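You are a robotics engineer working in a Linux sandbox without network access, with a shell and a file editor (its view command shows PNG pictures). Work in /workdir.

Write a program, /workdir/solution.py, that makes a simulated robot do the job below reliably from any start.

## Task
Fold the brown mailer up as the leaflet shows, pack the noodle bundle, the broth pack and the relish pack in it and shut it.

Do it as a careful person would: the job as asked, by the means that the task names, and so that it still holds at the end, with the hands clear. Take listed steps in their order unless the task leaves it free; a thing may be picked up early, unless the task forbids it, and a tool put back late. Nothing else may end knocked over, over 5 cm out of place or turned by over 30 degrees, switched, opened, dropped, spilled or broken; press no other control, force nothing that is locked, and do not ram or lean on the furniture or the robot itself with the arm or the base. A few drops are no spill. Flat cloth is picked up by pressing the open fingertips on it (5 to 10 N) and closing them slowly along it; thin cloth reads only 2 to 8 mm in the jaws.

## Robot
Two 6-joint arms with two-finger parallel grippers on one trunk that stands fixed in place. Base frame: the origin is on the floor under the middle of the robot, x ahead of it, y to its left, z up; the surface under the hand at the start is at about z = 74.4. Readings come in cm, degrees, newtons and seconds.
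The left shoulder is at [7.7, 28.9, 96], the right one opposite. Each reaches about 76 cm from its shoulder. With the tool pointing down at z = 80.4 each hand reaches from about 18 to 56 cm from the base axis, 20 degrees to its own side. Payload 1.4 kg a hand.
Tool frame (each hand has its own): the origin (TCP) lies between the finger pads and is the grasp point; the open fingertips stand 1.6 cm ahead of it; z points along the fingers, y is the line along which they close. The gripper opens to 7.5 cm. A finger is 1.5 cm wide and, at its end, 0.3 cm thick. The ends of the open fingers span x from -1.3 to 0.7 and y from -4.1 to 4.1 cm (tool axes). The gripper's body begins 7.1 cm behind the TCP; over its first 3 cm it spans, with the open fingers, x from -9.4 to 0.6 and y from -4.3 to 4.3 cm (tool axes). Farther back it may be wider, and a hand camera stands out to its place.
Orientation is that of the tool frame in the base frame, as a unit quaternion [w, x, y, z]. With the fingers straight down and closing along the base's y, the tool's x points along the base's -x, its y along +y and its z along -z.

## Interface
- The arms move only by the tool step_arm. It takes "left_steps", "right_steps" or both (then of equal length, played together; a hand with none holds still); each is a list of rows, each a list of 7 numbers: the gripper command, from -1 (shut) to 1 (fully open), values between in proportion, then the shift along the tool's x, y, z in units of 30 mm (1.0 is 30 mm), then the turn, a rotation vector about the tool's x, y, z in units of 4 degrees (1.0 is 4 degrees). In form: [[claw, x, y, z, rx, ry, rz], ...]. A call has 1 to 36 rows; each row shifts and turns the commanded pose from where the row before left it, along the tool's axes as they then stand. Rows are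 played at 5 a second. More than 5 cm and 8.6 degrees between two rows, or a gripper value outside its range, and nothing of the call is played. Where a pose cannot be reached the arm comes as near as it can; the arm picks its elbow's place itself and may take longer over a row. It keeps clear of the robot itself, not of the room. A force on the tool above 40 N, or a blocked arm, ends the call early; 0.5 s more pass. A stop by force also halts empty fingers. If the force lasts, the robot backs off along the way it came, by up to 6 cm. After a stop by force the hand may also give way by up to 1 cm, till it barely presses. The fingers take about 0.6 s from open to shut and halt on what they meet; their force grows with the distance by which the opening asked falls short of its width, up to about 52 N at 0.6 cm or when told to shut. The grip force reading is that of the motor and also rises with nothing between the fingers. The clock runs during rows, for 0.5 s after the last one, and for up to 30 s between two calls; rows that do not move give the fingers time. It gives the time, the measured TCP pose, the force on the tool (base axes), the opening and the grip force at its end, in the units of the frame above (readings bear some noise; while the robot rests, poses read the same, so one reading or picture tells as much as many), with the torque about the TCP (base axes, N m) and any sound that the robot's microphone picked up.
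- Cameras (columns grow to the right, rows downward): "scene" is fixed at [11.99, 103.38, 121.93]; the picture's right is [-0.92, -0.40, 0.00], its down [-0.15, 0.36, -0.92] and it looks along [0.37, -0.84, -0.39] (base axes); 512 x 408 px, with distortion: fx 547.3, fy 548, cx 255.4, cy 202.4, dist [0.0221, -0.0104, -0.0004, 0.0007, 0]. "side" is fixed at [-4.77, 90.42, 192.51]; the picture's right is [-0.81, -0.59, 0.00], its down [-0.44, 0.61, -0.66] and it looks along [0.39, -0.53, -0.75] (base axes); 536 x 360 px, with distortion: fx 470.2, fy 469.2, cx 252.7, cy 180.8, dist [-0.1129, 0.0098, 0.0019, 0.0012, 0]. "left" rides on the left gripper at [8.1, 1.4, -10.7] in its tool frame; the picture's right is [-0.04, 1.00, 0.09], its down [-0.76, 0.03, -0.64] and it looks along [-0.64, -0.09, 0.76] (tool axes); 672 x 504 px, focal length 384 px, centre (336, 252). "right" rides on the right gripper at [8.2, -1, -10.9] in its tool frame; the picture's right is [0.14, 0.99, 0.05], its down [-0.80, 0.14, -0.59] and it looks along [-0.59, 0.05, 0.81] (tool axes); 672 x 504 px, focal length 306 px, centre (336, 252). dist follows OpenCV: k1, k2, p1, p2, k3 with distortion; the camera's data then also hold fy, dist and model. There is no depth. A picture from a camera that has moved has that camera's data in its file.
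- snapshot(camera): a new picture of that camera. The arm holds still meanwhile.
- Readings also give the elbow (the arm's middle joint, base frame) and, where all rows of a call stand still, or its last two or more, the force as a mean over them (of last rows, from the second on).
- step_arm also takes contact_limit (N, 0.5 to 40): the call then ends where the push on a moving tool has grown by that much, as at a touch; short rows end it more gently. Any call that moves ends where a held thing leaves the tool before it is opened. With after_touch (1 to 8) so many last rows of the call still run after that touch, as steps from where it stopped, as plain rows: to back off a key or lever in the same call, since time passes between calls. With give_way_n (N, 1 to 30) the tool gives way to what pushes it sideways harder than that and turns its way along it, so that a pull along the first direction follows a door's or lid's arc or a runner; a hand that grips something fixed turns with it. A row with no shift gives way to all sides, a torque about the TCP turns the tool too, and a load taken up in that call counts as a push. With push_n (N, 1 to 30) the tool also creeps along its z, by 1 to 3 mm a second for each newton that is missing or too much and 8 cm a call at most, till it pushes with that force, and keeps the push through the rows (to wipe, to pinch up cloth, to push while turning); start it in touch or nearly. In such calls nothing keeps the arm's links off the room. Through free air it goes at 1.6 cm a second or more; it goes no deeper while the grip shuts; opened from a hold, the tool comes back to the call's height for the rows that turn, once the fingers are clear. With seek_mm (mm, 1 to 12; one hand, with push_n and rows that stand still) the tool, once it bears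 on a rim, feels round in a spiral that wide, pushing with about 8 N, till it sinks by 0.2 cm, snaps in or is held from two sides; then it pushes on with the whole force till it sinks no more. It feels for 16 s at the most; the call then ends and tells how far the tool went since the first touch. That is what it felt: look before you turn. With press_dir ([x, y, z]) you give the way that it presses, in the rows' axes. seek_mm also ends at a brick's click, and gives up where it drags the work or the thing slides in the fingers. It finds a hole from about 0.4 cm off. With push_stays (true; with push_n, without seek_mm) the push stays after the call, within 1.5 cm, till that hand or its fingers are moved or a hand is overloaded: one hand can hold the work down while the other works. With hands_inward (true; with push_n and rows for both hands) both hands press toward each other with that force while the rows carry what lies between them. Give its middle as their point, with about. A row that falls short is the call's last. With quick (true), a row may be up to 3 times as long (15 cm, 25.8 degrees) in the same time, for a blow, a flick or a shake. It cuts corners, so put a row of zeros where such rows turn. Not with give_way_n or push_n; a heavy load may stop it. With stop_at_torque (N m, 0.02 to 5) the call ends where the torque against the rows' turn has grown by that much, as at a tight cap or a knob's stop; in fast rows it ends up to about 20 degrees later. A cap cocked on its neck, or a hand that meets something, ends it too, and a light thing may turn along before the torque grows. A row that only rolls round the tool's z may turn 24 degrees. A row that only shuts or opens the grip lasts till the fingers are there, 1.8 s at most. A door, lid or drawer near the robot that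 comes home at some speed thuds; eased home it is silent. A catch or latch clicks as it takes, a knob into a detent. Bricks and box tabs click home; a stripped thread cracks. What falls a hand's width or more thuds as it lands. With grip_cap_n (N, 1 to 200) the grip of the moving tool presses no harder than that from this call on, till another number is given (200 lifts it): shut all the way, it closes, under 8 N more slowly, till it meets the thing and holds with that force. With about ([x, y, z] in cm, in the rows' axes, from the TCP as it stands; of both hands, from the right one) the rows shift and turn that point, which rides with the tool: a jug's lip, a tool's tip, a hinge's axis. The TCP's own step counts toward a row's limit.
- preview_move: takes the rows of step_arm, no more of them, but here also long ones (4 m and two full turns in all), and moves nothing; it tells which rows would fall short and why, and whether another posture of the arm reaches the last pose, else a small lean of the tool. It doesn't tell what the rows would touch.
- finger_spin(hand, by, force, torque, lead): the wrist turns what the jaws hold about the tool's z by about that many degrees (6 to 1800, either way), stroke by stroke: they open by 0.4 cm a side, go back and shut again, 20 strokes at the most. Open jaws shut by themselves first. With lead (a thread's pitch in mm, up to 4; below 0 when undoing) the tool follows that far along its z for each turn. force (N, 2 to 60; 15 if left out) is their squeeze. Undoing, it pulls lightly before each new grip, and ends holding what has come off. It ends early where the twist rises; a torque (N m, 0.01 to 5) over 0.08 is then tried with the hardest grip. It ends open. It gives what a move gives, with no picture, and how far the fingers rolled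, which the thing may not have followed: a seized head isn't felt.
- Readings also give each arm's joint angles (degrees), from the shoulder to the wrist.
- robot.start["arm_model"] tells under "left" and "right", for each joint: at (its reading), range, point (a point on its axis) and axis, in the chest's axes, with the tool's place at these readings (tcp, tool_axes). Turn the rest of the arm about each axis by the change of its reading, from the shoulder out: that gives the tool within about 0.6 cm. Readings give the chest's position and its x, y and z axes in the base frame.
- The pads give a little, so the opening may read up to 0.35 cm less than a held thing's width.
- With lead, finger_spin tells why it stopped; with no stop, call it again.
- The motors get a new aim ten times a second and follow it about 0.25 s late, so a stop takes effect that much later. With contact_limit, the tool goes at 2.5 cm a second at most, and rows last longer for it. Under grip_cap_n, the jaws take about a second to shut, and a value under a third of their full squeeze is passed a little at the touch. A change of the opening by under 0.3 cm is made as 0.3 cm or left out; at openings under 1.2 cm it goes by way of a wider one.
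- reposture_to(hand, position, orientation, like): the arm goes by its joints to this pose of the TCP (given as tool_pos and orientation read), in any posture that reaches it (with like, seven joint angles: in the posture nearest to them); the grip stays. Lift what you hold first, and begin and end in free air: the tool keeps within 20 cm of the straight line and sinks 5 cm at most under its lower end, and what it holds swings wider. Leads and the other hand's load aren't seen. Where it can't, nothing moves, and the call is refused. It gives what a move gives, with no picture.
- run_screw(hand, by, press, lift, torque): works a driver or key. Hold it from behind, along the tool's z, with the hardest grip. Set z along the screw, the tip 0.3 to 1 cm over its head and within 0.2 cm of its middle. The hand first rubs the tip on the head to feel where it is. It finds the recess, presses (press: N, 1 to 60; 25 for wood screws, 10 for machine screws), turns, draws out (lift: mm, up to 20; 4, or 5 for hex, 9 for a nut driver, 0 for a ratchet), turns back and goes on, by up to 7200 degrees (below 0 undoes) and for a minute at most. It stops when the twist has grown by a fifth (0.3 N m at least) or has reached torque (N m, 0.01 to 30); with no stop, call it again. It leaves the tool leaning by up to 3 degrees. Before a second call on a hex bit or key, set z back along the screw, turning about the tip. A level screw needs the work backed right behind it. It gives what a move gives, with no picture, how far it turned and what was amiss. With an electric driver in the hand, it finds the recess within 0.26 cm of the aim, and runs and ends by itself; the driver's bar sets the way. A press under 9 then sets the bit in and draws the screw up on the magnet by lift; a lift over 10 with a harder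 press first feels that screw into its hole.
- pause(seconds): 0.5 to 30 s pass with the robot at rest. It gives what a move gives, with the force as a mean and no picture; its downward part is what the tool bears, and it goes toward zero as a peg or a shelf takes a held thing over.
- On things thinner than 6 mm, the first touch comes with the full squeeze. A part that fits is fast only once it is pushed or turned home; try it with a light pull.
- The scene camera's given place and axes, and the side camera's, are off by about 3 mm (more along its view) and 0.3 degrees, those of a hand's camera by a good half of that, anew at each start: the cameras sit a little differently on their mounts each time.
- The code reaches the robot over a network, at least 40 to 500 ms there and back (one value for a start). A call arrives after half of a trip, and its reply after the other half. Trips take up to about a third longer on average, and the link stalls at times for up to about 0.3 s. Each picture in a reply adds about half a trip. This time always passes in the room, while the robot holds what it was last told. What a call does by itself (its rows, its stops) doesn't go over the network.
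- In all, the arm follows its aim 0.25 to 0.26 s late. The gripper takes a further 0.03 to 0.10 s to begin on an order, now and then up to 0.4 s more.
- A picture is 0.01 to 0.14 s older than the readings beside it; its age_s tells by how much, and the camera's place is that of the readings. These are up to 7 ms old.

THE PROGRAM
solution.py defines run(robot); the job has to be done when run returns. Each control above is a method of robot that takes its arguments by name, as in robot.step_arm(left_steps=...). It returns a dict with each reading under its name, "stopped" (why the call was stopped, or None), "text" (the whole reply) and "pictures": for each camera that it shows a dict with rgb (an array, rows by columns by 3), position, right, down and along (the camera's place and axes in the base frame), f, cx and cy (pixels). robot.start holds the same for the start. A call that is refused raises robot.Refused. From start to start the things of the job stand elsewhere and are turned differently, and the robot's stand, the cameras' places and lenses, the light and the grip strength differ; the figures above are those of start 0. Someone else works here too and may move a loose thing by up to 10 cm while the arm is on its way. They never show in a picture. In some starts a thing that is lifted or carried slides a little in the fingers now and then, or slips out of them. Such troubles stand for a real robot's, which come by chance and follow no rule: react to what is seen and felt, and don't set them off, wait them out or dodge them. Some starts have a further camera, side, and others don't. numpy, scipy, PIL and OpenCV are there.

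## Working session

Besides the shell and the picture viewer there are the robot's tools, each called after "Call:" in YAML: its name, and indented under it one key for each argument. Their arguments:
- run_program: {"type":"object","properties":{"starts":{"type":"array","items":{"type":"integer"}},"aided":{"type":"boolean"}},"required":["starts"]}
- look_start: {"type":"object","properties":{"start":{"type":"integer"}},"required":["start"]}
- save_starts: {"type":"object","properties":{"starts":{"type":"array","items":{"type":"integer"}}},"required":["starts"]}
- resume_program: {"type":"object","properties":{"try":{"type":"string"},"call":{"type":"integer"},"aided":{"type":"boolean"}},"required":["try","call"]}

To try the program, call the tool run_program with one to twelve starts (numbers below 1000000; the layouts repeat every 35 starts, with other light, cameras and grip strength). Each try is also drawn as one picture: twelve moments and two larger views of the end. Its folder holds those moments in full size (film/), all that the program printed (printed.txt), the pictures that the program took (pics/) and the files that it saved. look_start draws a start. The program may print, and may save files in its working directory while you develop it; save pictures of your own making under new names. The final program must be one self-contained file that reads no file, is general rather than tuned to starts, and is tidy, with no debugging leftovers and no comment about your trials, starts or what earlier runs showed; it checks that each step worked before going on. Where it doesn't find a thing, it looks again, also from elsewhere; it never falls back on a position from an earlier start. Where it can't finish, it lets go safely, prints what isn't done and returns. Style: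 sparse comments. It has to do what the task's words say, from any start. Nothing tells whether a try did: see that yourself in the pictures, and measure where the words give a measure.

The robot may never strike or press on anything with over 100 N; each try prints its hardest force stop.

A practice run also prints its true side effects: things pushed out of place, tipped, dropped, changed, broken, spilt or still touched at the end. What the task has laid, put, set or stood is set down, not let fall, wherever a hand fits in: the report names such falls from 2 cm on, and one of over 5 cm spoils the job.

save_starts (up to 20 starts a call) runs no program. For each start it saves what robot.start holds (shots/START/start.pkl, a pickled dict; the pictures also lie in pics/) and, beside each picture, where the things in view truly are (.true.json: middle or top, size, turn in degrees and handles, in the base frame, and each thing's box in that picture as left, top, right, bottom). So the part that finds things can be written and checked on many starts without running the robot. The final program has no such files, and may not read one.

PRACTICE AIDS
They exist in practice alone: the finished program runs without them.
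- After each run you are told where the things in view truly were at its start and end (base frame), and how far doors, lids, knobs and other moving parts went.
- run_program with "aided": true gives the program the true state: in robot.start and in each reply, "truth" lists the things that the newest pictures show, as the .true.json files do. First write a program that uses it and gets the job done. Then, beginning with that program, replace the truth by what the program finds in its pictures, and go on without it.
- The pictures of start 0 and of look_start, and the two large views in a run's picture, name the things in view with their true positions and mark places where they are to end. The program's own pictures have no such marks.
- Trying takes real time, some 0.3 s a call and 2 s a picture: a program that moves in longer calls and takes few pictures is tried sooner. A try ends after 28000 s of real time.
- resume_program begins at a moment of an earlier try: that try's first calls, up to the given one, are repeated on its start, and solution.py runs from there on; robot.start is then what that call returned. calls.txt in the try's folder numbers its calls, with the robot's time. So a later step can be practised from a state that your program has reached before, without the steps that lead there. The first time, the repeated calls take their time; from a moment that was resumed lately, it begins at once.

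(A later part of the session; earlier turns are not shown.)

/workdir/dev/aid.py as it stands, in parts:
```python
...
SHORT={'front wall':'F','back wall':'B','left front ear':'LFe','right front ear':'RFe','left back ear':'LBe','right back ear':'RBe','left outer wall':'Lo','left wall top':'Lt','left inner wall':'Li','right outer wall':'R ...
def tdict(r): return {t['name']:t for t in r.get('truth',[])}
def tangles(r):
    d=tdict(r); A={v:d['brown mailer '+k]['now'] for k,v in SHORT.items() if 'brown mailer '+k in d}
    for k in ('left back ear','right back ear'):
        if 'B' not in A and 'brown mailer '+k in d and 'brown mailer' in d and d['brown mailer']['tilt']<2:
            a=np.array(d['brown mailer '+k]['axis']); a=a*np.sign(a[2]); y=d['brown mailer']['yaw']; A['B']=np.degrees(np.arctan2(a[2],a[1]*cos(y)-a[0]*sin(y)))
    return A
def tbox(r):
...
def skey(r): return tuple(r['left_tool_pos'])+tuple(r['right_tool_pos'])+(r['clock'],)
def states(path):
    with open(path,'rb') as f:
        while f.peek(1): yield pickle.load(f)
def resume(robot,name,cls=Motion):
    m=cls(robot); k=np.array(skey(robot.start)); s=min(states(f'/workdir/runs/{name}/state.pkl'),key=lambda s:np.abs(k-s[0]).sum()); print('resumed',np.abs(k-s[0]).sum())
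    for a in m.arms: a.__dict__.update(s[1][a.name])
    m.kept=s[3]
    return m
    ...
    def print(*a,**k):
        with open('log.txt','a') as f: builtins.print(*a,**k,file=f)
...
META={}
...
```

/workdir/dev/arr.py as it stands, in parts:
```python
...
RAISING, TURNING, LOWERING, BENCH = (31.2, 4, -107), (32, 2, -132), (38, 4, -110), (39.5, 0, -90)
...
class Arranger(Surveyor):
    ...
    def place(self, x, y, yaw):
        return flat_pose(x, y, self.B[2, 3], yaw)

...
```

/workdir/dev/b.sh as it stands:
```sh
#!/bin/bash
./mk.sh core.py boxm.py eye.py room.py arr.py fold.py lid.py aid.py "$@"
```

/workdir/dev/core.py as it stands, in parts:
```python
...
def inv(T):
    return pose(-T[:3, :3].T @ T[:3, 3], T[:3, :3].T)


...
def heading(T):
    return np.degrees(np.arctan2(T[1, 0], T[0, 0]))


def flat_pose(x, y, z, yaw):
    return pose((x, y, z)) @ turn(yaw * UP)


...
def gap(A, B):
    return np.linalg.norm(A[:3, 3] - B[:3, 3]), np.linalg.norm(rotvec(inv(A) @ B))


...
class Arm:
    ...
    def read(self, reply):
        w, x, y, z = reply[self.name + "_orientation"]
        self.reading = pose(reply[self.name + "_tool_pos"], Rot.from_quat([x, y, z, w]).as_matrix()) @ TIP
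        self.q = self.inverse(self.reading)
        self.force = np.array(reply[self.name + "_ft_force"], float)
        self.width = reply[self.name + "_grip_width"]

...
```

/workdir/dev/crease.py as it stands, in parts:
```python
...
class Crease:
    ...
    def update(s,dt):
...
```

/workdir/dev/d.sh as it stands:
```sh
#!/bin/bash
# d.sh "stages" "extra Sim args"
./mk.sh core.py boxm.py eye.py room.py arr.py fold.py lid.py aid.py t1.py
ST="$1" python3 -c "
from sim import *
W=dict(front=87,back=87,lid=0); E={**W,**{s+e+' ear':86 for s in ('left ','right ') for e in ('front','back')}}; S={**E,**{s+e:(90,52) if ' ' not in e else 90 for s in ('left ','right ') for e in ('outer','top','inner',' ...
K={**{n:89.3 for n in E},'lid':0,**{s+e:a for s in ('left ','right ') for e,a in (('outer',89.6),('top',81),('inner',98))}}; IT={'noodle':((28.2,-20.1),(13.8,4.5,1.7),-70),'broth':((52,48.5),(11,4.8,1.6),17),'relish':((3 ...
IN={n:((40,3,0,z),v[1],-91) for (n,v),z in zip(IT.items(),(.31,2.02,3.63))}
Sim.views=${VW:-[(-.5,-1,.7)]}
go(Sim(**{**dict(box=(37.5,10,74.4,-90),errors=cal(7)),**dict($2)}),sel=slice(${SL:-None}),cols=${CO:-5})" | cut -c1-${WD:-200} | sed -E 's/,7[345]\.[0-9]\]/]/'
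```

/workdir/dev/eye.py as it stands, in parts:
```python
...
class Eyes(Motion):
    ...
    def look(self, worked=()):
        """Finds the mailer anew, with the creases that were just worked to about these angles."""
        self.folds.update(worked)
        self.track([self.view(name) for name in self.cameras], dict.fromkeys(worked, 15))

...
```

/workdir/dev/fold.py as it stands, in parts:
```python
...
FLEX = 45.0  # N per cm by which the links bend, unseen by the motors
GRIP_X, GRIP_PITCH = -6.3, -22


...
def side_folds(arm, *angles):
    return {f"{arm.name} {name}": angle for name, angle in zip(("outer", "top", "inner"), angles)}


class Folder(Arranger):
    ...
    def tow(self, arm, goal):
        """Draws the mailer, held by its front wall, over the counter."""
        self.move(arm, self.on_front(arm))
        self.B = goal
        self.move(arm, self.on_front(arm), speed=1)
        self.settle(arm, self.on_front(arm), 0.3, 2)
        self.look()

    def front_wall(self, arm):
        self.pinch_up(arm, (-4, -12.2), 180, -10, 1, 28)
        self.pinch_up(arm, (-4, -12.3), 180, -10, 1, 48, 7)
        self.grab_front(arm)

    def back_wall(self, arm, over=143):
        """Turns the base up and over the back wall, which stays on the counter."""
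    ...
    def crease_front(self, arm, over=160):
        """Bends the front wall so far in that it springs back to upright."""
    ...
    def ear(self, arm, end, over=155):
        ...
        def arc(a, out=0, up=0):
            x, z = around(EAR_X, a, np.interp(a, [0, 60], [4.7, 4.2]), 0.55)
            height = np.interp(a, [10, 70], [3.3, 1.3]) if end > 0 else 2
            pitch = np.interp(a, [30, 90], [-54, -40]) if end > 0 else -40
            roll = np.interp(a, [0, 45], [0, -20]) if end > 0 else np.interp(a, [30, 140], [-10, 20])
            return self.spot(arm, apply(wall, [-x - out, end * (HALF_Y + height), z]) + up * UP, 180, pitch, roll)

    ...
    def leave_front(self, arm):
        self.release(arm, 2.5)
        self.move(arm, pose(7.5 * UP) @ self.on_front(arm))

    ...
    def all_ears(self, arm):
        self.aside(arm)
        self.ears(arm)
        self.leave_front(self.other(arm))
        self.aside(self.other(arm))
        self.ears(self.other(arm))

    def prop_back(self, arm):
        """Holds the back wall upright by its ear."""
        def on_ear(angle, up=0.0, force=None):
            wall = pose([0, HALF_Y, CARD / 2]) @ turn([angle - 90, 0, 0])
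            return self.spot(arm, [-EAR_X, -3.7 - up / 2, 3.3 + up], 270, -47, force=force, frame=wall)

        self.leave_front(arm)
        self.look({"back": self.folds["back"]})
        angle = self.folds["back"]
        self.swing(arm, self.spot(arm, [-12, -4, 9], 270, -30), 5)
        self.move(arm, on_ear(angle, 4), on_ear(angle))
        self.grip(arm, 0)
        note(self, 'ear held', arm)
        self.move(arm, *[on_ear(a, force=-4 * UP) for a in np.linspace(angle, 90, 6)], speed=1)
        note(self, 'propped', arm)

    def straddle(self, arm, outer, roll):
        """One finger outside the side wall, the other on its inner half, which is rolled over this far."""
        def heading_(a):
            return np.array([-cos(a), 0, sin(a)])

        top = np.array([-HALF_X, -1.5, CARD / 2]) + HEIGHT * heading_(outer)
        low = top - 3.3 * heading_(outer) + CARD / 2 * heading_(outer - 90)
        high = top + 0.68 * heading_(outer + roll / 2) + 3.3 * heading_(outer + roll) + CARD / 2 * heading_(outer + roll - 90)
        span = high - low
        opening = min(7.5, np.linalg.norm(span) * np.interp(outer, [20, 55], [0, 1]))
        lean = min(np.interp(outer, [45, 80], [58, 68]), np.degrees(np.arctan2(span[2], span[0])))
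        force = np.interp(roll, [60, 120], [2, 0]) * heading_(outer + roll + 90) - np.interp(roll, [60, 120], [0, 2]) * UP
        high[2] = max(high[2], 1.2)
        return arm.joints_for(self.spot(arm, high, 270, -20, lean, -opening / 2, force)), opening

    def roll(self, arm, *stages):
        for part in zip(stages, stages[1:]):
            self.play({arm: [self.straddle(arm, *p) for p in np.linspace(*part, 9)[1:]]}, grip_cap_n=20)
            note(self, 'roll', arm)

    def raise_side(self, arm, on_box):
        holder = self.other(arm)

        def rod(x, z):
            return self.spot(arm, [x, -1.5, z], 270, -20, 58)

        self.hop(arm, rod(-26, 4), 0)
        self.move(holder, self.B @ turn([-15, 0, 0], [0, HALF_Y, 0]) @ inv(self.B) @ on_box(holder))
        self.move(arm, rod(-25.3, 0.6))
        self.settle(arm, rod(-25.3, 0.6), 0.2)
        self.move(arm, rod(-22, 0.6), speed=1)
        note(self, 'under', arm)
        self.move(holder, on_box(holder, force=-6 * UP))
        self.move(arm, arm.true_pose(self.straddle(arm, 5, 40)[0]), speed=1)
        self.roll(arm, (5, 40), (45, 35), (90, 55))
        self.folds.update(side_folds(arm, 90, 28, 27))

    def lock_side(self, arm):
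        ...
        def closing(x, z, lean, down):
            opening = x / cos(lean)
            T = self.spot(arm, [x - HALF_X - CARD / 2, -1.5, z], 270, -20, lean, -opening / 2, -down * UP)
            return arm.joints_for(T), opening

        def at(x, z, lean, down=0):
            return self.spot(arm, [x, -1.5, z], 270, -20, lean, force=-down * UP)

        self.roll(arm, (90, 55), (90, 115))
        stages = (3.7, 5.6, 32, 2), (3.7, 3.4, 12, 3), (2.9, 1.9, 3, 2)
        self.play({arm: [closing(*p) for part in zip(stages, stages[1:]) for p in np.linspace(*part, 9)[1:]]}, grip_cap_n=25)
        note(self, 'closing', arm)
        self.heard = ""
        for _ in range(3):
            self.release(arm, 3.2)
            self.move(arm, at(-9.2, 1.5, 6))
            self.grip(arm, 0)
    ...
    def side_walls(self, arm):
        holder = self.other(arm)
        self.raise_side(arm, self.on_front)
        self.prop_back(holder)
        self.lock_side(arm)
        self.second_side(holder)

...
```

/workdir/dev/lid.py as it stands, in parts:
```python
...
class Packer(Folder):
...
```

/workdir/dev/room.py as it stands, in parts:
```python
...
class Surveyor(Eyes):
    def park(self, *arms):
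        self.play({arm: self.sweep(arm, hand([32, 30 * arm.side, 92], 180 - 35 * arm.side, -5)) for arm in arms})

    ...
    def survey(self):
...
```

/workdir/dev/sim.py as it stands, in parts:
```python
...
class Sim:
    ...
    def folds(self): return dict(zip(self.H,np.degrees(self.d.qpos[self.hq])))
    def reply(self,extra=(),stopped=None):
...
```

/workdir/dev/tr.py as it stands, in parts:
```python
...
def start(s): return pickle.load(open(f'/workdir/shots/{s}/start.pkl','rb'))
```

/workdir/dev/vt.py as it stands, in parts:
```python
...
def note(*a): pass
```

```bash
cd /workdir/dev; python3 - <<'EOF'
s=open('fold.py').read()
s=s.replace('roll = np.interp(a, [0, 45], [0, -20]) if end > 0','roll = np.interp(a, [0, 45], [min(0, 63 - self.folds["back"]), -24]) if end > 0')
s+='''
    def fold(self):
        self.front_wall(self.right)
        self.back_wall(self.right)
        self.tow(self.right, self.place(*BENCH))
        self.crease_front(self.right)
        self.all_ears(self.right)
        self.side_walls(self.left)
        self.leave_front(self.left)
        self.park(*self.arms)
'''
open('fold.py','w').write(s)
EOF
cat > t3.py <<'EOF'
TN={'front':'front wall','back':'back wall','lid':'lid','tuck':'tuck flap'}
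for s_ in ('left ','right '): TN.update({s_+'front ear':s_+'front ear',s_+'back ear':s_+'back ear',s_+'wing':s_+'lid wing',s_+'outer':s_+'outer wall',s_+'top':s_+'wall top',s_+'inner':s_+'inner wall'})
SH={k:SHORT[v] for k,v in TN.items()}
Folder.tw=lambda self,arm,*p: self.tow(arm,self.place(*p))
def tfolds(r):
    A=tangles(r); return {k:A[v] for k,v in SH.items() if v in A}
KEEP=('B','folds','packs','to_edge','to_clutter','off','stack')
def keep(m):
    with open('kept.pkl','ab') as f: pickle.dump((m.reply['clock'],{k:getattr(m,k) for k in KEEP if hasattr(m,k) and (k[:3]!='to_' or not META.get('n'))},{n:(c.errors,c.card,c.counter) for n,c in m.cameras.items()}),f)
_real=Eyes.look
def _look(self,worked=(),*a,**k):
    tag=sys._getframe(1).f_code.co_name; r=self.reply; ok='brown mailer' in tdict(r)
    T,F=(self.off@tbox(r),tfolds(r)) if ok else (None,{})
    META.update(tag=tag,n=META.get('n',0)+1,B=self.B,folds={**self.folds,**dict(worked)},loose=list(worked),T=T,F=F,pack=None)
    out=_real(self,worked,*a,**k); s=''
    if ok:
        D=inv(T)@self.B; bad={n:self.folds[n]-F[n] for n in worked if n in F and abs(self.folds[n]-F[n])>5}
        s=' e(%.1f,%.1f,%.0f)'%(*D[:2,3],heading(D))+''.join(f' d{SH[n]}{v:.0f}' for n,v in bad.items())
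        if OVERRIDE:
            if np.any(np.greater(gap(T,self.B),(.7,3))): self.B=flat_pose(*T[:2,3],self.B[2,3],heading(T)); s+=' OVERRIDE'
            self.folds.update({n:F[n] for n in bad})
    note(self,'*'+tag+s); keep(self); return out
Eyes.look=_look
_pm=Arranger.pack_moved
def _pack_moved(self,name,*a,**k):
    t=[t for n,t in tdict(self.reply).items() if n.startswith(name)]
    META.update(tag='pack',n=META.get('n',0)+1,pack=name,T=t and t[0],B=self.B)
    out=_pm(self,name,*a,**k); P=self.packs[name]; keep(self)
    print('*'+name,out,P[:2,3].round(1),round(heading(P)),*([t[0]['centre'][:2],t[0]['yaw'],t[0]['tilt']] if t else []),'%.2f'%self.last[0]); return out
Arranger.pack_moved=_pack_moved
def run(robot):
    global OVERRIDE
    cfg=open('/workdir/dev/cfg.txt').read().split('\n'); OVERRIDE='override' in cfg[2:]
    if robot.start['clock']>1:
        import glob
        k=np.array(skey(robot.start)); name=min(cfg[0].split(),key=lambda n:min(np.abs(k-s[0]).sum() for s in states(f'/workdir/runs/{n}/state.pkl')))
        m=resume(robot,name,Packer)
        for t,K,C in states(f'/workdir/runs/{name}/kept.pkl'):
            if t<=robot.start['clock']+.01:
                m.__dict__.update(K)
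                for n,c in m.cameras.items(): c.errors[:],c.card,c.counter=C[n]; c.errors=c.arm.errors if c.arm else c.errors
    else:
        m=Packer(robot); m.survey(); m.off=m.B@inv(tbox(m.reply)) if 'brown mailer' in tdict(m.reply) else np.eye(4)
        note(m,'surveyed %s %.1f'%((m.B-inv(m.off)@m.B)[:3,3].round(1),heading(m.off)))
    keep(m)
    try:
        for s in cfg[1].split(): eval('m.'+s+('' if ')' in s else '()'),{**globals(),**dict(m=m,L=m.left,R=m.right)})
    except Failed as e: note(m,'FAILED '+str(e))
    except Exception:
        import traceback; print(traceback.format_exc()[-900:])
EOF
time WD=150 ./d.sh "fold pack('noodle') pack('broth') pack('relish') shut(R)" "box=(37.2,-4.5,74.4,-108),items={'noodle':((48,-48),(13.8,4.5,1.7),-23),'broth':((52,48.5),(11,4.8,1.6),17),'relish':((34,-45),(7,4.2,1.5),-28)}" | tail -n +26 | cut -c1-200| sed -E 's/\|[lr] \[[^]]*\] F\[[^]]*\]//g'
```

```text
crease_front t123 box[39.7,0.2]-88/0 F83 B77 LFe-0 RFe-0 L(3):tuck L:base R:front
take_front t130 box[40.1,0.2]-88/0 F90 B78 L:front
behind t133 box[40.1,0.2]-88/0  L:front
half t139 box[40.7,0.6]-86/0 F89 B79 RFe74  L:front R:right front ear
over t147 box[39.9,1.4]-86/0 F90 B77 RFe139  L:front R(3):right wing R:right front ear
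ear t149 box[40.1,0.7]-87/1 B79 RFe82 L:front R(3):right wing R:right front ear
behind t154 box[40.1,0.6]-87/0 F89  L:front
half t164 box[39.2,1.6]-87/0 F92 B92 RFe81 RBe68  L:front R(5):right wing R:right back ear
over t170 box[39.8,1.7]-85/0 F91 B71 RBe142  L:front R:right back ear
ear t172 box[39.9,0.9]-87/1 B79 RBe84 Lo1 L:front R:right back ear
take_front t183 box[40.1,1.0]-87/0 F90 B78 RBe83 Lo0 L:front R:front
behind t186 box[40.1,1.0]-87/0  R:front
half t192 box[40.8,0.5]-88/0 LFe71  L:left front ear R:front
over t199 box[40.1,-0.1]-88/0 F90 LFe144  L(3):left wing L:left front ear R:front
ear t202 box[40.3,0.3]-88/1 LFe85 Ro1 L(3):left wing L:left front ear R:front
behind t206 box[40.2,0.5]-88/0 F90  R:front
half t212 box[40.1,0.6]-87/0 B92 LFe84 LBe84  L:left back ear R:front
over t217 box[41.0,0.2]-89/0 F88 B76 LBe142  L:left back ear R:front
ear t219 box[40.5,0.4]-88/0 B78 LFe82 LBe86 L:left back ear R:front
under t229 box[40.7,0.6,76.0]-88/14 F90 B77 LFe83 LBe85  L:left inner R:front
roll t234 box[40.6,0.2]-88/0 B79 LFe88 Lo55 Lt6 Li5  L:left inner L:left inner__ R:front
roll t236 box[40.6,0.2]-88/0 LFe90 LBe92 Lo90 Lt32 Li16  L:left inner R:front
prop_back t239 box[40.7,-0.6]-88/0 F85 LBe91 Lt28 Li11 L:left inner R:front
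ear held t247 box[42.5,-8.4]-80/0 F83 LFe84 LBe85 Lo50 Lt14 Li3  L:left inner
propped t249 box[42.5,-8.4]-80/0 F80  R(5):front R:front
roll t251 box[42.5,-8.4]-80/0  L:left inner R(5):front R:front
closing t255 box[42.5,-8.6]-81/0 F80 Lo63 Lt19 Li6  L(5):left inner L(5):left inner_ L:left inner L:left inner_ R(5):
shut t259 box[42.6,-8.7]-81/0  L(5):left inner R(5):front R:front
down t261 box[42.6,-8.8]-81/0 Lo61  L(5):left inner L:table R(5):front R:front
shut t266 box[42.8,-9.2]-84/0 Lt18  L(5):left inner L(5):left inner_ L:table R(5):front R:front
down t268 box[42.8,-9.2]-84/0 Lo59 Li6  L(5):left inner L(5):left inner_ L:table R(5):front R:front
shut t273 box[42.8,-9.3]-85/0 Lo60  L(5):left inner L(5):left inner_ L:table R(5):front
down t276 box[42.8,-9.3]-85/0 Lo58  L(5):left inner L(5):left inner_ L:table R(5):front
FAILED a side wall's tabs did not click home
real	0m40.945s
user	0m40.853s
sys	0m0.171s
```

```bash
cd /workdir/dev; python3 - <<'EOF'
s=open('fold.py').read()
s=s.replace('''(45, 35), (90, 55))
        self.folds.update(side_folds(arm, 90, 28, 27))''','''(45, 35), (90, 55), (76, 84))
        self.folds.update(side_folds(arm, 76, 48, 32))''').replace('self.roll(arm, (90, 55), (90, 115))','self.roll(arm, (76, 84), (90, 85), (90, 115))')
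open('fold.py','w').write(s)
EOF
cat > f.sh <<'EOF'
#!/bin/bash
sed -E 's/\|[lr] \[[^]]*\] F\[[^]]*\]//g; s/,7[345]\.[0-9]\]/]/' | cut -c1-${1:-130}
EOF
chmod +x f.sh
time WD=250 ./d.sh "fold pack('noodle') pack('broth') pack('relish') shut(R)" "box=(37.2,-4.5,74.4,-108),items={'noodle':((48,-48),(13.8,4.5,1.7),-23),'broth':((52,48.5),(11,4.8,1.6),17),'relish':((34,-45),(7,4.2,1.5),-28)}" | tail -n +46 | ./f.sh
```

```text
roll t234 box[40.6,0.2]-88/0 B79 LFe88 Lo55 Lt6 Li5  L:left inner L:left inner__ R:front
roll t236 box[40.6,0.2]-88/0 LFe90 LBe92 Lo90 Lt32 Li16  L:left inner R:front
roll t238 box[40.6,0.2]-88/0 Li13  L:left inner R:front
prop_back t241 box[40.7,-0.0]-88/0 F88 Lt31 Li12 L:left inner R:front
ear held t249 box[42.2,-7.2]-81/0 F83 LFe85 LBe86 Lo50 Lt15 Li3  L:left inner
propped t251 box[42.2,-7.2]-81/0 F82  R(5):front
roll t253 box[42.2,-7.2]-81/0 Lo54  L:left inner R(5):front
roll t255 box[42.2,-7.2]-81/0 Lo51  L:left inner L:left inner_ L:left top R(5):front
closing t259 box[42.4,-9.2]-82/0 LFe84 LBe85 Lo59 Lt18 Li5  L(5):left inner L(5):left inner_ L:left inner R(5):front
shut t263 box[42.4,-9.4]-82/0  L(5):left inner R(5):front
down t266 box[42.4,-9.4]-82/0 Lo57 Lt17  L(5):left inner L(5):left inner_ L:table R(5):front
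shut t270 box[42.5,-9.4]-83/0 Lo58  L(5):left inner L(5):left inner_ L:table R(5):front
down t273 box[42.5,-9.4]-83/0 Lo57  L(5):left inner L(5):left inner_ L:table R(5):front
shut t277 box[42.5,-9.5]-83/0 Lo58  L(5):left inner L(5):left inner_ L:table R(5):front
down t280 box[42.5,-9.5]-83/0 Lo56  L(5):left inner L(5):left inner_ L:table R(5):front
FAILED a side wall's tabs did not click home
real	0m42.355s
user	0m42.466s
sys	0m0.079s
```

```bash
cd /workdir/dev; python3 - <<'EOF'
s=open('fold.py').read()
s=s.replace('''(90, 55), (76, 84))
        self.folds.update(side_folds(arm, 76, 48, 32))''','''(90, 55), (20, 20))
        self.look(side_folds(arm, 50, 13, 3))''').replace('self.roll(arm, (76, 84), (90, 85), (90, 115))','self.roll(arm, (20, 20), (50, 35), (90, 55), (90, 115))')
s=s.replace("        note(self, 'propped', arm)\n","        self.look({\"back\": 90})\n")
open('fold.py','w').write(s)
EOF
time WD=250 ./d.sh "fold pack('noodle') pack('broth') pack('relish') shut(R)" "box=(37.2,-4.5,74.4,-108),items={'noodle':((48,-48),(13.8,4.5,1.7),-23),'broth':((52,48.5),(11,4.8,1.6),17),'relish':((34,-45),(7,4.2,1.5),-28)}" | tail -n +46 | ./f.sh
```

```text
roll t234 box[40.6,0.2]-88/0 B79 LFe88 Lo55 Lt6 Li5  L:left inner L:left inner__ R:front
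roll t236 box[40.6,0.2]-88/0 LFe90 LBe92 Lo90 Lt32 Li16  L:left inner R:front
roll t238 box[40.6,0.2]-88/0 LFe87 LBe86 Lo50 Lt13 Li3  L:left inner R:front
raise_side t238 box[40.6,0.2]-88/0
prop_back t241 box[40.7,0.2]-88/0 F84 LFe85 R:front
ear held t249 box[41.7,0.8]-93/1 B83 LFe84 LBe85 RBe85 Lo49 Ro-1  R:right back ear
prop_back t251 box[41.4,0.3]-93/0 B92 LBe89 R:right back ear R:right wing
roll t253 box[41.2,0.2]-91/0 RBe88 Lo58 Lt15 Li4  L:left inner R:right back ear
roll t255 box[41.2,-0.3]-90/0 LFe90 LBe90 RBe90 Lo90 Lt28 Li12 Lw-3  L:left inner L:left wing R:right back ear
roll t257 box[41.9,-1.5]-93/0 Lo89 Lt16 Li3 lid-3 Lw-7  L:left inner L:left outer L:left top L:left wing R:right back ear
closing t261 box[41.2,-1.9]-88/0 RBe95 Lo90 Lt22 Li6 lid-2 Lw-2  L(5):left inner L:left inner L:left outer L:left top L:left wing 
shut t265 box[41.2,-1.4]-88/0 B90 RBe94 Lt33 Li13 Lw-5  L(5):left inner L:left outer L:left top L:left wing R:right back ear
down t268 box[41.2,-1.1]-88/0 RBe93 Lt56 Li17 Lw-3  L(5):left inner L:left outer L:left wing R:right back ear
shut t272 box[41.2,-1.1]-88/0 Lt44 Li10  L(5):left inner L:left outer L:left top L:left wing R:right back ear
down t275 box[41.2,-1.0]-88/0 LFe91 Lt60 Li16 lid-1  L(5):left inner L:left outer L:left wing R:right back ear R:right front ear
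shut t280 box[41.1,-1.1]-88/0 B89 Lt46 Li10 Lw-4  L(5):left inner L:left outer L:left top L:left wing R:right back ear R:right fro
down t282 box[41.1,-1.0]-88/0 RFe82 Lt61 Li15  L(5):left inner L:left outer L:left wing R:right back ear R:right front ear
FAILED a side wall's tabs did not click home
real	0m45.113s
user	0m45.210s
sys	0m0.085s
```

```bash
cd /workdir/dev; python3 - <<'EOF'
s=open('fold.py').read()
s=s.replace('270, -20','270, SIDE_PITCH').replace(', -1.5, ',', SIDE_Y, ').replace('GRIP_X, GRIP_PITCH = -6.3, -22','GRIP_X, GRIP_PITCH = -6.3, -22\nSIDE_Y, SIDE_PITCH = -1.8, -27').replace('np.linspace(angle, 90, 6)','np.linspace(angle, 89, 6)')
open('fold.py','w').write(s)
EOF
time WD=250 ./d.sh "fold pack('noodle') pack('broth') pack('relish') shut(R)" "box=(37.2,-4.5,74.4,-108),items={'noodle':((48,-48),(13.8,4.5,1.7),-23),'broth':((52,48.5),(11,4.8,1.6),17),'relish':((34,-45),(7,4.2,1.5),-28)}" | tail -n +52 | ./f.sh
```

```text
prop_back t251 box[41.7,0.1]-94/0 B92 LBe89 RBe85 R:right back ear R:right wing
roll t253 box[41.4,-0.0]-92/0 RBe87 Lo59 Lt13 Li5  L:left inner R:right back ear
roll t255 box[41.4,-0.2]-92/0 F83 LFe90 LBe90 RBe88 Lo90 Lt30 Li16 Lw-2  L:left inner R:right back ear
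roll t257 box[41.3,-0.2]-92/0 Lo89 Lt69 Li39 Lw-0  L:left inner R:right back ear
closing t261 box[41.4,-0.1]-92/0 F84 Lt83 Li73  L:left inner L:left outer R:right back ear
shut t265 box[41.4,0.2]-93/0 RBe85 Lt73 Li105  w1.03/0 L:left inner L:left outer R:right back ear
down t267 box[41.4,0.2]-93/0  w1.12/0 L:left inner L:left outer R:right back ear
shut t272 box[41.4,0.7]-94/0 RFe79 RBe84 Lt75  w0.90/0 L:left inner L:left outer R:right back ear R:right front ear
down t275 box[41.4,0.4]-94/0 RBe85 Lt73  w1.14/0 L:left inner L:left inner__ L:left outer R:right back ear R:right front ear
shut t279 box[41.5,0.8]-94/0 RFe80 RBe83 Lt74 Li106  w0.89/0 L:left inner L:left inner__ L:left outer R:right back ear R:right fro
down t281 box[41.5,0.6]-94/0 B91 RFe81 RBe84 Lo90 Lt72  w1.12/0 L:base L:left inner L:left inner__ L:left outer R:right back ear R
FAILED a side wall's tabs did not click home
real	0m40.254s
user	0m40.365s
sys	0m0.094s
```

```bash
cd /workdir/dev; printf '%s\n' "-" "arrange fold pack('noodle') pack('broth') pack('relish') shut(R) park(L,R) wait(5) look" override > cfg.txt; ./b.sh t3.py; python3 -c "import ast;ast.parse(open('/workdir/solution.py').read())"
```

```text
(no output)
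```

Call:
run_program:
  starts: [7,28,18]
  aided: true

```text
start 7: the program ran to its end; ended at 260 s after 160 calls; force stops 1, the hardest at 48 N; side effects: kit box is still touched; picture: runs/052_start7/film.png
truly, at the start (base frame, cm): brown mailer middle [38.1, 10.5, 75.0], turned -102.0 degrees; noodle bundle middle [30.3, -18.6, 75.7], turned -50.0 degrees; brown mailer inside top [38.5, 10.4, 75.1], turned -102.0 degrees; broth pack middle [52.0, 48.5, 75.6], turned 17.0 degrees; relish pack middle [38.9, -39.1, 75.6], turned -151.0 degrees; brown mailer right inner wall middle [33.7, -9.5, 75.0], turned to 0.0 degrees (shut 90.0, open 0.0); brown mailer right wall top middle [34.5, -6.1, 75.0], turned to 0.0 degrees (shut 90.0, open 0.0); brown mailer right outer wall middle [35.2, -2.7, 75.0], turned to -0.0 degrees (shut 90.0, open 0.0); brown mailer right front ear middle [26.7, 0.0, 75.0], turned to -0.0 degrees (shut 90.0, open 0.0); brown mailer right back ear middle [44.1, -3.8, 75.0], turned to 0.0 degrees (shut 90.0, open 0.0); brown mailer front wall middle [29.3, 12.4, 75.0], turned to 0.0 degrees (shut 90.0, open 0.0); brown mailer left front ear middle [32.1, 24.7, 75.0], turned to -0.0 degrees (shut 90.0, open 0.0); brown mailer left outer wall middle [41.0, 23.6, 75.0], turned to -0.0 degrees (shut 90.0, open 0.0); brown mailer right lid wing middle [53.2, -4.7, 75.0], turned to 0.0 degrees (shut 90.0, open 0.0); brown mailer left wall top middle [41.7, 27.0, 75.0], turned to 0.0 degrees (shut 90.0, open 0.0); brown mailer back wall middle [47.0, 8.5, 75.0], turned to -0.0 degrees (shut 90.0, open 0.0)
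truly, at the end (base frame, cm): brown mailer middle [39.5, -3.4, 75.0], turned -106.0 degrees; noodle bundle middle [47.6, -48.2, 75.7], turned -24.0 degrees; brown mailer inside top [39.9, -3.5, 75.2], turned -106.0 degrees; broth pack middle [52.0, 48.5, 75.6], turned 17.0 degrees; relish pack middle [32.8, -44.3, 75.6], turned 152.0 degrees; brown mailer front wall middle [31.4, -1.0, 76.8], turned to 33.8 degrees (shut 90.0, open 0.0); brown mailer right front ear middle [28.0, -13.2, 76.8], turned to 0.0 degrees (shut 90.0, open 0.0); brown mailer right outer wall middle [35.8, -16.4, 75.1], turned to 0.3 degrees (shut 90.0, open 0.0); brown mailer right wall top middle [34.9, -19.7, 75.2], turned to 0.2 degrees (shut 90.0, open 0.0); brown mailer back wall middle [48.2, -5.9, 75.0], turned to -0.0 degrees (shut 90.0, open 0.0); brown mailer right inner wall middle [33.9, -23.0, 75.2], turned to 0.0 degrees (shut 90.0, open 0.0); brown mailer right back ear middle [44.6, -18.0, 75.1], turned to 0.1 degrees (shut 90.0, open 0.0); brown mailer left front ear middle [34.9, 11.1, 76.6], turned to 0.1 degrees (shut 90.0, open 0.0); brown mailer left outer wall middle [43.2, 9.6, 75.0], turned to 0.7 degrees (shut 90.0, open 0.0); brown mailer left wall top middle [44.2, 13.0, 75.0], turned to 0.3 degrees (shut 90.0, open 0.0); brown mailer left back ear middle [51.6, 6.3, 75.0], turned to 1.4 degrees (shut 90.0, open 0.0)
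truly, parts that move: brown mailer right inner wall turns from 90 (shut) to 0 (open) degrees: 0 at the start, 0 to 0 on the way, 0 at the end; brown mailer right wall top turns from 90 (shut) to 0 (open) degrees: 0 at the start, 0 to 0.2 on the way, 0.2 at the end; brown mailer right outer wall turns from 90 (shut) to 0 (open) degrees: -0 at the start, -0 to 0.4 on the way, 0.3 at the end; brown mailer right front ear turns from 90 (shut) to 0 (open) degrees: -0 at the start, -0 to -0 on the way, 0 at the end; brown mailer right back ear turns from 90 (shut) to 0 (open) degrees: 0 at the start, 0 to 0.1 on the way, 0.1 at the end; brown mailer front wall turns from 90 (shut) to 0 (open) degrees: 0 at the start, 0 to 67 on the way, 33.8 at the end; brown mailer left front ear turns from 90 (shut) to 0 (open) degrees: -0 at the start, -0 to 0.1 on the way, 0.1 at the end; brown mailer left outer wall turns from 90 (shut) to 0 (open) degrees: -0 at the start, -0 to 1.3 on the way, 0.7 at the end

start 28: the program ran to its end; ended at 183 s after 151 calls; force stops 0; side effects: none; picture: runs/052_start28/film.png
truly, at the start (base frame, cm): brown mailer middle [36.1, 10.8, 75.0], turned 146.0 degrees; noodle bundle middle [39.7, 40.9, 75.7], turned 74.0 degrees; brown mailer inside top [35.9, 10.5, 75.2], turned 146.0 degrees; broth pack middle [22.8, -35.1, 75.7], turned -88.0 degrees; relish pack middle [22.6, -23.0, 75.7], turned 170.0 degrees; brown mailer tuck flap middle [21.2, -11.1, 75.0], turned to -0.0 degrees (shut 90.0, open 0.0); brown mailer lid middle [26.0, -4.0, 75.0], turned to -0.0 degrees (shut 90.0, open 0.0); brown mailer right outer wall middle [24.9, 18.4, 75.0], turned to -0.0 degrees (shut 90.0, open 0.0); brown mailer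 left lid wing middle [35.5, -10.5, 75.0], turned to 0.0 degrees (shut 90.0, open 0.0); brown mailer right wall top middle [22.1, 20.4, 75.0], turned to -0.0 degrees (shut 90.0, open 0.0); brown mailer right front ear middle [30.7, 25.3, 75.0], turned to -0.0 degrees (shut 90.0, open 0.0); brown mailer right inner wall middle [19.2, 22.3, 75.0], turned to -0.0 degrees (shut 90.0, open 0.0); brown mailer right back ear middle [20.7, 10.6, 75.0], turned to 0.0 degrees (shut 90.0, open 0.0); brown mailer front wall middle [41.2, 18.3, 75.0], turned to 0.0 degrees (shut 90.0, open 0.0); brown mailer back wall middle [31.0, 3.3, 75.0], turned to -0.0 degrees (shut 90.0, open 0.0); brown mailer right lid wing middle [16.4, 2.4, 75.0], turned to 0.0 degrees (shut 90.0, open 0.0)
truly, at the end (base frame, cm): brown mailer middle [36.1, 10.8, 75.0], turned 146.0 degrees; noodle bundle middle [39.3, 45.4, 75.7], turned 26.0 degrees; brown mailer inside top [35.9, 10.5, 75.2], turned 146.0 degrees; broth pack middle [20.1, -40.1, 75.7], turned -89.0 degrees; relish pack middle [33.7, -45.5, 75.7], turned 151.0 degrees; brown mailer right front ear middle [30.7, 25.3, 75.0], turned to -0.0 degrees (shut 90.0, open 0.0); brown mailer tuck flap middle [21.2, -11.1, 75.0], turned to -0.0 degrees (shut 90.0, open 0.0); brown mailer front wall middle [41.2, 18.3, 75.0], turned to 0.0 degrees (shut 90.0, open 0.0); brown mailer right wall top middle [22.1, 20.4, 75.0], turned to -0.0 degrees (shut 90.0, open 0.0); brown mailer right outer wall middle [24.9, 18.4, 75.0], turned to -0.0 degrees (shut 90.0, open 0.0); brown mailer right inner wall middle [19.2, 22.3, 75.0], turned to -0.0 degrees (shut 90.0, open 0.0); brown mailer left lid wing middle [35.5, -10.5, 75.0], turned to 0.0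 degrees (shut 90.0, open 0.0); brown mailer lid middle [26.0, -4.0, 75.0], turned to -0.0 degrees (shut 90.0, open 0.0); mailer leaflet middle [72.5, 29.1, 88.2], turned -108.0 degrees; brown mailer left front ear middle [51.6, 11.1, 75.0], turned to -0.0 degrees (shut 90.0, open 0.0); brown mailer right back ear middle [20.7, 10.6, 75.0], turned to 0.0 degrees (shut 90.0, open 0.0)
truly, parts that move: brown mailer tuck flap turns from 90 (shut) to 0 (open) degrees: -0 at the start, -0 to -0 on the way, -0 at the end; brown mailer lid turns from 90 (shut) to 0 (open) degrees: -0 at the start, -0 to -0 on the way, -0 at the end; brown mailer right outer wall turns from 90 (shut) to 0 (open) degrees: -0 at the start, -0 to -0 on the way, -0 at the end; brown mailer left lid wing turns from 90 (shut) to 0 (open) degrees: 0 at the start, 0 to 0 on the way, 0 at the end; brown mailer right wall top turns from 90 (shut) to 0 (open) degrees: -0 at the start, -0 to -0 on the way, -0 at the end; brown mailer right front ear turns from 90 (shut) to 0 (open) degrees: -0 at the start, -0 to -0 on the way, -0 at the end; brown mailer right inner wall turns from 90 (shut) to 0 (open) degrees: -0 at the start, -0 to -0 on the way, -0 at the end; brown mailer right back ear turns from 90 (shut) to 0 (open) degrees: 0 at the start, 0 to 0 on the way, 0 at the end

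start 18: the program ran to its end; ended at 241 s after 158 calls; force stops 1, the hardest at 49 N; side effects: none; picture: runs/052_start18/film.png
truly, at the start (base frame, cm): brown mailer middle [44.2, 10.8, 73.2], turned -65.0 degrees; noodle bundle middle [53.5, 44.3, 73.9], turned -89.0 degrees; brown mailer inside top [44.6, 11.0, 73.4], turned -65.0 degrees; broth pack middle [39.3, -26.9, 73.8], turned -101.0 degrees; relish pack middle [57.8, -17.4, 73.8], turned 165.0 degrees; brown mailer left wall top middle [37.2, 26.3, 73.2], turned to 0.0 degrees (shut 90.0, open 0.0); brown mailer left outer wall middle [38.6, 23.1, 73.2], turned to -0.0 degrees (shut 90.0, open 0.0); brown mailer left inner wall middle [35.7, 29.4, 73.2], turned to 0.0 degrees (shut 90.0, open 0.0); brown mailer left front ear middle [30.9, 18.6, 73.2], turned to -0.0 degrees (shut 90.0, open 0.0); brown mailer left back ear middle [47.1, 26.0, 73.2], turned to 0.0 degrees (shut 90.0, open 0.0); brown mailer front wall middle [36.0, 7.1, 73.2], turned to 0.0 degrees (shut 90.0, open 0.0); brown mailer back wall middle [52.5, 14.6, 73.2], turned to -0.0 degrees (shut 90.0, open 0.0); brown mailer left lid wing middle [55.8, 28.8, 73.2], turned to 0.0 degrees (shut 90.0, open 0.0); brown mailer right front ear middle [41.3, -4.4, 73.2], turned to -0.0 degrees (shut 90.0, open 0.0); brown mailer lid middle [60.5, 18.3, 73.2], turned to -0.0 degrees (shut 90.0, open 0.0); brown mailer right outer wall middle [49.8, -1.5, 73.2], turned to -0.0 degrees (shut 90.0, open 0.0)
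truly, at the end (base frame, cm): brown mailer middle [40.9, -3.5, 73.2], turned -104.0 degrees; noodle bundle middle [53.5, 44.3, 73.9], turned -89.0 degrees; brown mailer inside top [41.3, -3.6, 73.4], turned -104.0 degrees; broth pack middle [37.5, -43.1, 73.8], turned 157.0 degrees; relish pack middle [51.8, -43.1, 73.8], turned 163.0 degrees; brown mailer front wall middle [32.5, -1.5, 74.7], turned to 28.3 degrees (shut 90.0, open 0.0); brown mailer right front ear middle [29.6, -13.7, 74.7], turned to 0.1 degrees (shut 90.0, open 0.0); brown mailer right outer wall middle [37.7, -16.6, 73.2], turned to -0.0 degrees (shut 90.0, open 0.0); brown mailer right wall top middle [36.9, -20.0, 73.2], turned to 0.2 degrees (shut 90.0, open 0.0); brown mailer back wall middle [49.7, -5.6, 73.2], turned to -0.0 degrees (shut 90.0, open 0.0); brown mailer left front ear middle [35.6, 10.8, 74.7], turned to 0.0 degrees (shut 90.0, open 0.0); brown mailer right inner wall middle [36.1, -23.3, 73.2], turned to 0.0 degrees (shut 90.0, open 0.0); brown mailer right back ear middle [46.6, -17.8, 73.2], turned to 0.0 degrees (shut 90.0, open 0.0); brown mailer left outer wall middle [44.1, 9.6, 73.2], turned to 0.0 degrees (shut 90.0, open 0.0); brown mailer left wall top middle [44.9, 13.0, 73.2], turned to -0.2 degrees (shut 90.0, open 0.0); brown mailer left back ear middle [52.5, 6.7, 73.2], turned to 0.0 degrees (shut 90.0, open 0.0)
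truly, parts that move: brown mailer left wall top turns from 90 (shut) to 0 (open) degrees: 0 at the start, -0.2 to 0 on the way, -0.2 at the end; brown mailer left outer wall turns from 90 (shut) to 0 (open) degrees: -0 at the start, -0 to -0 on the way, 0 at the end; brown mailer left inner wall turns from 90 (shut) to 0 (open) degrees: 0 at the start, 0 to 0.2 on the way, 0.2 at the end; brown mailer left front ear turns from 90 (shut) to 0 (open) degrees: -0 at the start, -0 to -0 on the way, 0 at the end; brown mailer left back ear turns from 90 (shut) to 0 (open) degrees: 0 at the start, 0 to 0 on the way, 0 at the end; brown mailer front wall turns from 90 (shut) to 0 (open) degrees: 0 at the start, 0 to 33.6 on the way, 28.3 at the end; brown mailer back wall turns from 90 (shut) to 0 (open) degrees: -0 at the start, -0 to -0 on the way, -0 at the end; brown mailer left lid wing turns from 90 (shut) to 0 (open) degrees: 0 at the start, 0 to 0 on the way, 0 at the end
```

```bash
cd /workdir/dev; cat > l.sh <<'EOF'
#!/bin/bash
# l.sh [run] [tail n] [width]
r=${1:-$(ls /workdir/runs | tail -1 | cut -c1-3)}
for d in /workdir/runs/${r}*; do echo "== $(basename $d)"; sed -E 's/,7[2-5]\.[0-9]\]/]/; s/\[ +/[/g; s/  +/ /g' $d/log.txt | tail -n ${2:-500} | cut -c1-${3:-170}; done
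EOF
chmod +x l.sh; ./l.sh
```

```text
== 052_start18
surveyed [0.2 -0.5 -0.1] 0.1 t104 box[44.2,10.8]-65/0
*broth False [39.4 -27. ] 80 [39.3, -26.9] -101.0 0 1.00
picked t120 box[44.2,10.8]-65/0 |r [32.4 -20. 0.3] F[0 -1 1] w4.80/5
shelved 4.6 t128 box[44.2,10.8]-65/0 |r [47. -28.4 0.5] F[0 1 1] w4.80/5
*broth False [38.6 -44.1] -23 [37.5, -43.1] 157.0 0 0.85
*relish False [57.4 -17.7] -14 [57.8, -17.4] 165.0 0 0.68
picked t146 box[44.2,10.8]-65/0 |r [31.5 0.2 0.6] F[-1 1 1] w4.30/5
shelved 5.0 t154 box[44.2,10.8]-65/0 |r [52.6 -15.8 0.6] F[-1 -2 4] w4.31/6
*relish False [52.3 -43.8] -16 [51.8, -43.1] 163.0 0 0.86
*moved e(-0.2,0.0,-0) t164 box[44.2,10.8]-65/0
slid t177 box[44.0,-1.6]-90/0 |l [-16.6 0.7 0.1] F[-7 -6 19] |r [3.3 -11.6 0.2] F[-5 3 9]
*slide_blank e(-0.0,0.0,-0) t179 box[44.0,-1.6]-90/0
*moved e(-0.0,-0.0,-0) t183 box[44.0,-1.6]-90/0
slid t191 box[41.9,-3.1]-102/0 |l [-12.3 -8.5 0.1] F[-3 3 12] |r [14.6 -1.1 0.2] F[-4 2 12]
*slide_blank e(-0.0,-0.0,-0) t193 box[41.7,-3.3]-102/0
squeeze t213 box[41.7,-3.3]-102/0 |r [5.1 -8.7 -0.5] F[1 -2 29] w7.37/9
rocked t218 box[41.7,-3.3]-102/0 F34 |r [4.6 -7.8 1.7] F[1 -4 29] w6.96/9
*pinch_up e(-0.1,-0.1,0) t223 box[41.7,-3.3]-102/0 F13
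squeeze t237 box[41.6,-3.3]-102/0 |r [5. -8.8 -0.5] F[1 -3 31] w7.15/5
 !! 240 stops so far: 1, the hardest at 49 N stopped in row 14 (right hand): the force on the tool passed its limit at 49 N (the readings are from after the stop); the co
FAILED stopped in row 14 (right hand): the force on the tool passed its limit at 49 N (the readings are from after the stop); the commanded pose is now the measured one t
== 052_start28
surveyed [-0.4 0.2 0.3] -0.2 t93 box[36.1,10.8]146/0
*noodle False [39.4 41.2] 74 [39.7, 40.9] 74.0 0 0.94
picked t110 box[36.1,10.8]146/0 |l [14.4 -27. 0.7] F[1 -1 0] w4.32/6
shelved 6.0 t116 box[36.1,10.8]146/0 |l [17.1 -30.5 0.7] F[1 1 2] w4.32/6
*noodle True [38.9 45.5] 26 [39.3, 45.4] 26.0 0 0.99
*relish True [21.8 -22.6] -17 [22.6, -23.0] 170.0 0 0.74
*relish True [21.9 -22.6] -10 [22.6, -23.0] 170.0 0 0.77
*relish False [21.8 -22.6] -16 [22.6, -23.0] 170.0 0 0.74
picked t140 box[36.1,10.8]146/0 |r [-6.8 35.7 0.7] F[1 1 1] w4.12/6
shelved 6.0 t146 box[36.1,10.8]146/0 B180 |r [-28.5 48.2 0.8] F[0 0 5] w4.14/6
*relish True [33.2 -45.2] -30 [33.7, -45.5] 151.0 0 0.97
*broth False [22.1 -35.4] -88 [22.8, -35.1] -88.0 0 0.89
 !! 157 right hand out of reach, approached as far as the arm can: row 2 (row 2: the arm would meet the robot's body; short by 1.0 cm and 0.0 degrees)
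 !! 158 right hand out of reach, approached as far as the arm can: row 1 (row 1: the arm would meet the robot's body; short by 1.3 cm and 0.0 degrees)
 !! 159 right hand out of reach, approached as far as the arm can: row 1 (row 1: the arm would meet the robot's body; short by 1.2 cm and 0.0 degrees)
 !! 160 right hand out of reach, approached as far as the arm can: row 1 (row 1: the arm would meet the robot's body; short by 0.7 cm and 0.0 degrees)
 !! 160 right hand out of reach, approached as far as the arm can: row 1 (row 1: the arm would meet the robot's body; short by 1.2 cm and 0.0 degrees)
 !! 161 right hand out of reach, approached as far as the arm can: row 1 (row 1: the arm would meet the robot's body; short by 1.1 cm and 0.0 degrees)
picked t167 box[36.1,10.8]146/0 B0 |r [-13.5 44.9 4.9] F[0 1 0]
*broth True [19.2 -40. ] -87 [20.1, -40.1] -89.0 0 0.33
 !! 178 right hand out of reach, approached as far as the arm can: row 1 (row 1: the arm would meet the robot's body; short by 0.8 cm and 0.0 degrees)
*broth False [19.4 -40. ] -86 [20.1, -40.1] -89.0 0 0.44
 !! 180 right hand out of reach, approached as far as the arm can: row 1 (row 1: the arm would meet the robot's body; short by 1.4 cm and 0.0 degrees)
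 !! 181 right hand out of reach, approached as far as the arm can: row 1 (row 1: the arm would meet the robot's body; short by 1.3 cm and 0.0 degrees)
 !! 182 right hand out of reach, approached as far as the arm can: row 1 (row 1: the arm would meet the robot's body; short by 1.3 cm and 0.0 degrees)
 !! 183 right hand out of reach, approached as far as the arm can: row 1 (row 1: the arm would meet the robot's body; short by 0.5 cm and 0.0 degrees)
FAILED the right hand cannot reach [17.8 -42.4 73.6] [-37. 9. 159. 3. 110. 48.] t183 box[36.1,10.8]146/0 B180
== 052_start7
surveyed [-0. -0.1 0.5] -0.0 t114 box[38.1,10.5]-102/0
*noodle False [30.6 -18.8] -49 [30.3, -18.6] -50.0 0 0.94
picked t132 box[38.1,10.5]-102/0 B180 |r [30.3 -1.1 0.8] F[0 0 0] w4.46/8
shelved 6.0 t140 box[38.1,10.5]-102/0 B-0 |r [55.4 22.3 1.3] F[1 3 3] w4.46/8
*noodle False [48.4 -48.4] -24 [47.6, -48.2] -24.0 0 0.99
*relish False [39.2 -38.9] 30 [38.9, -39.1] -151.0 0 1.00
picked t161 box[38.1,10.5]-102/0 |r [48. 11.6 0.8] F[-1 -1 1] w4.16/7
shelved 6.0 t168 box[38.1,10.5]-102/0 |r [54.7 6.8 0.7] F[0 0 1] w4.16/7
*relish False [33. -44.3] -27 [32.8, -44.3] 152.0 0 0.99
*moved e(-0.1,0.0,0) t180 box[38.1,10.5]-102/0
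slid t190 box[39.4,-1.0]-104/0 |l [-16.5 0.8 0.7] F[-2 -5 11] |r [16.4 0.7 0.6] F[-3 -2 7]
*slide_blank e(-0.0,0.1,-0) t191 box[39.5,-1.2]-104/0
*moved e(0.1,0.0,0) t196 box[39.5,-1.2]-104/0
slid t203 box[39.7,-3.4]-105/0 |l [-3.6 -9.1 0.7] F[-4 -4 10] |r [13.6 8.7 0.8] F[-5 -1 9]
*slide_blank e(0.1,0.0,-0) t206 box[39.7,-3.5]-105/0
squeeze t228 box[39.7,-3.5]-106/0 |r [5.1 -8.8 -0.1] F[0 -3 30] w6.95/11
rocked t234 box[39.7,-3.5]-106/0 F32 |r [4.5 -7.9 2.1] F[1 -4 31] w6.73/6
*pinch_up e(0.0,-0.1,0) t238 box[39.7,-3.5]-106/0 F13
squeeze t253 box[39.6,-3.5]-106/0 |r [5.1 -8.9 -0.1] F[0 -2 28] w7.22/4
rocked t259 box[39.6,-3.5]-106/0 F67 |r [4.4 -7. 2.9] F[1 -1 28] w6.17/3
 !! 260 stops so far: 1, the hardest at 48 N stopped in row 2 (right hand): the force on the tool passed its limit at 48 N (the readings are from after the stop); the com
FAILED stopped in row 2 (right hand): the force on the tool passed its limit at 48 N (the readings are from after the stop); the commanded pose is now the measured one t2
```

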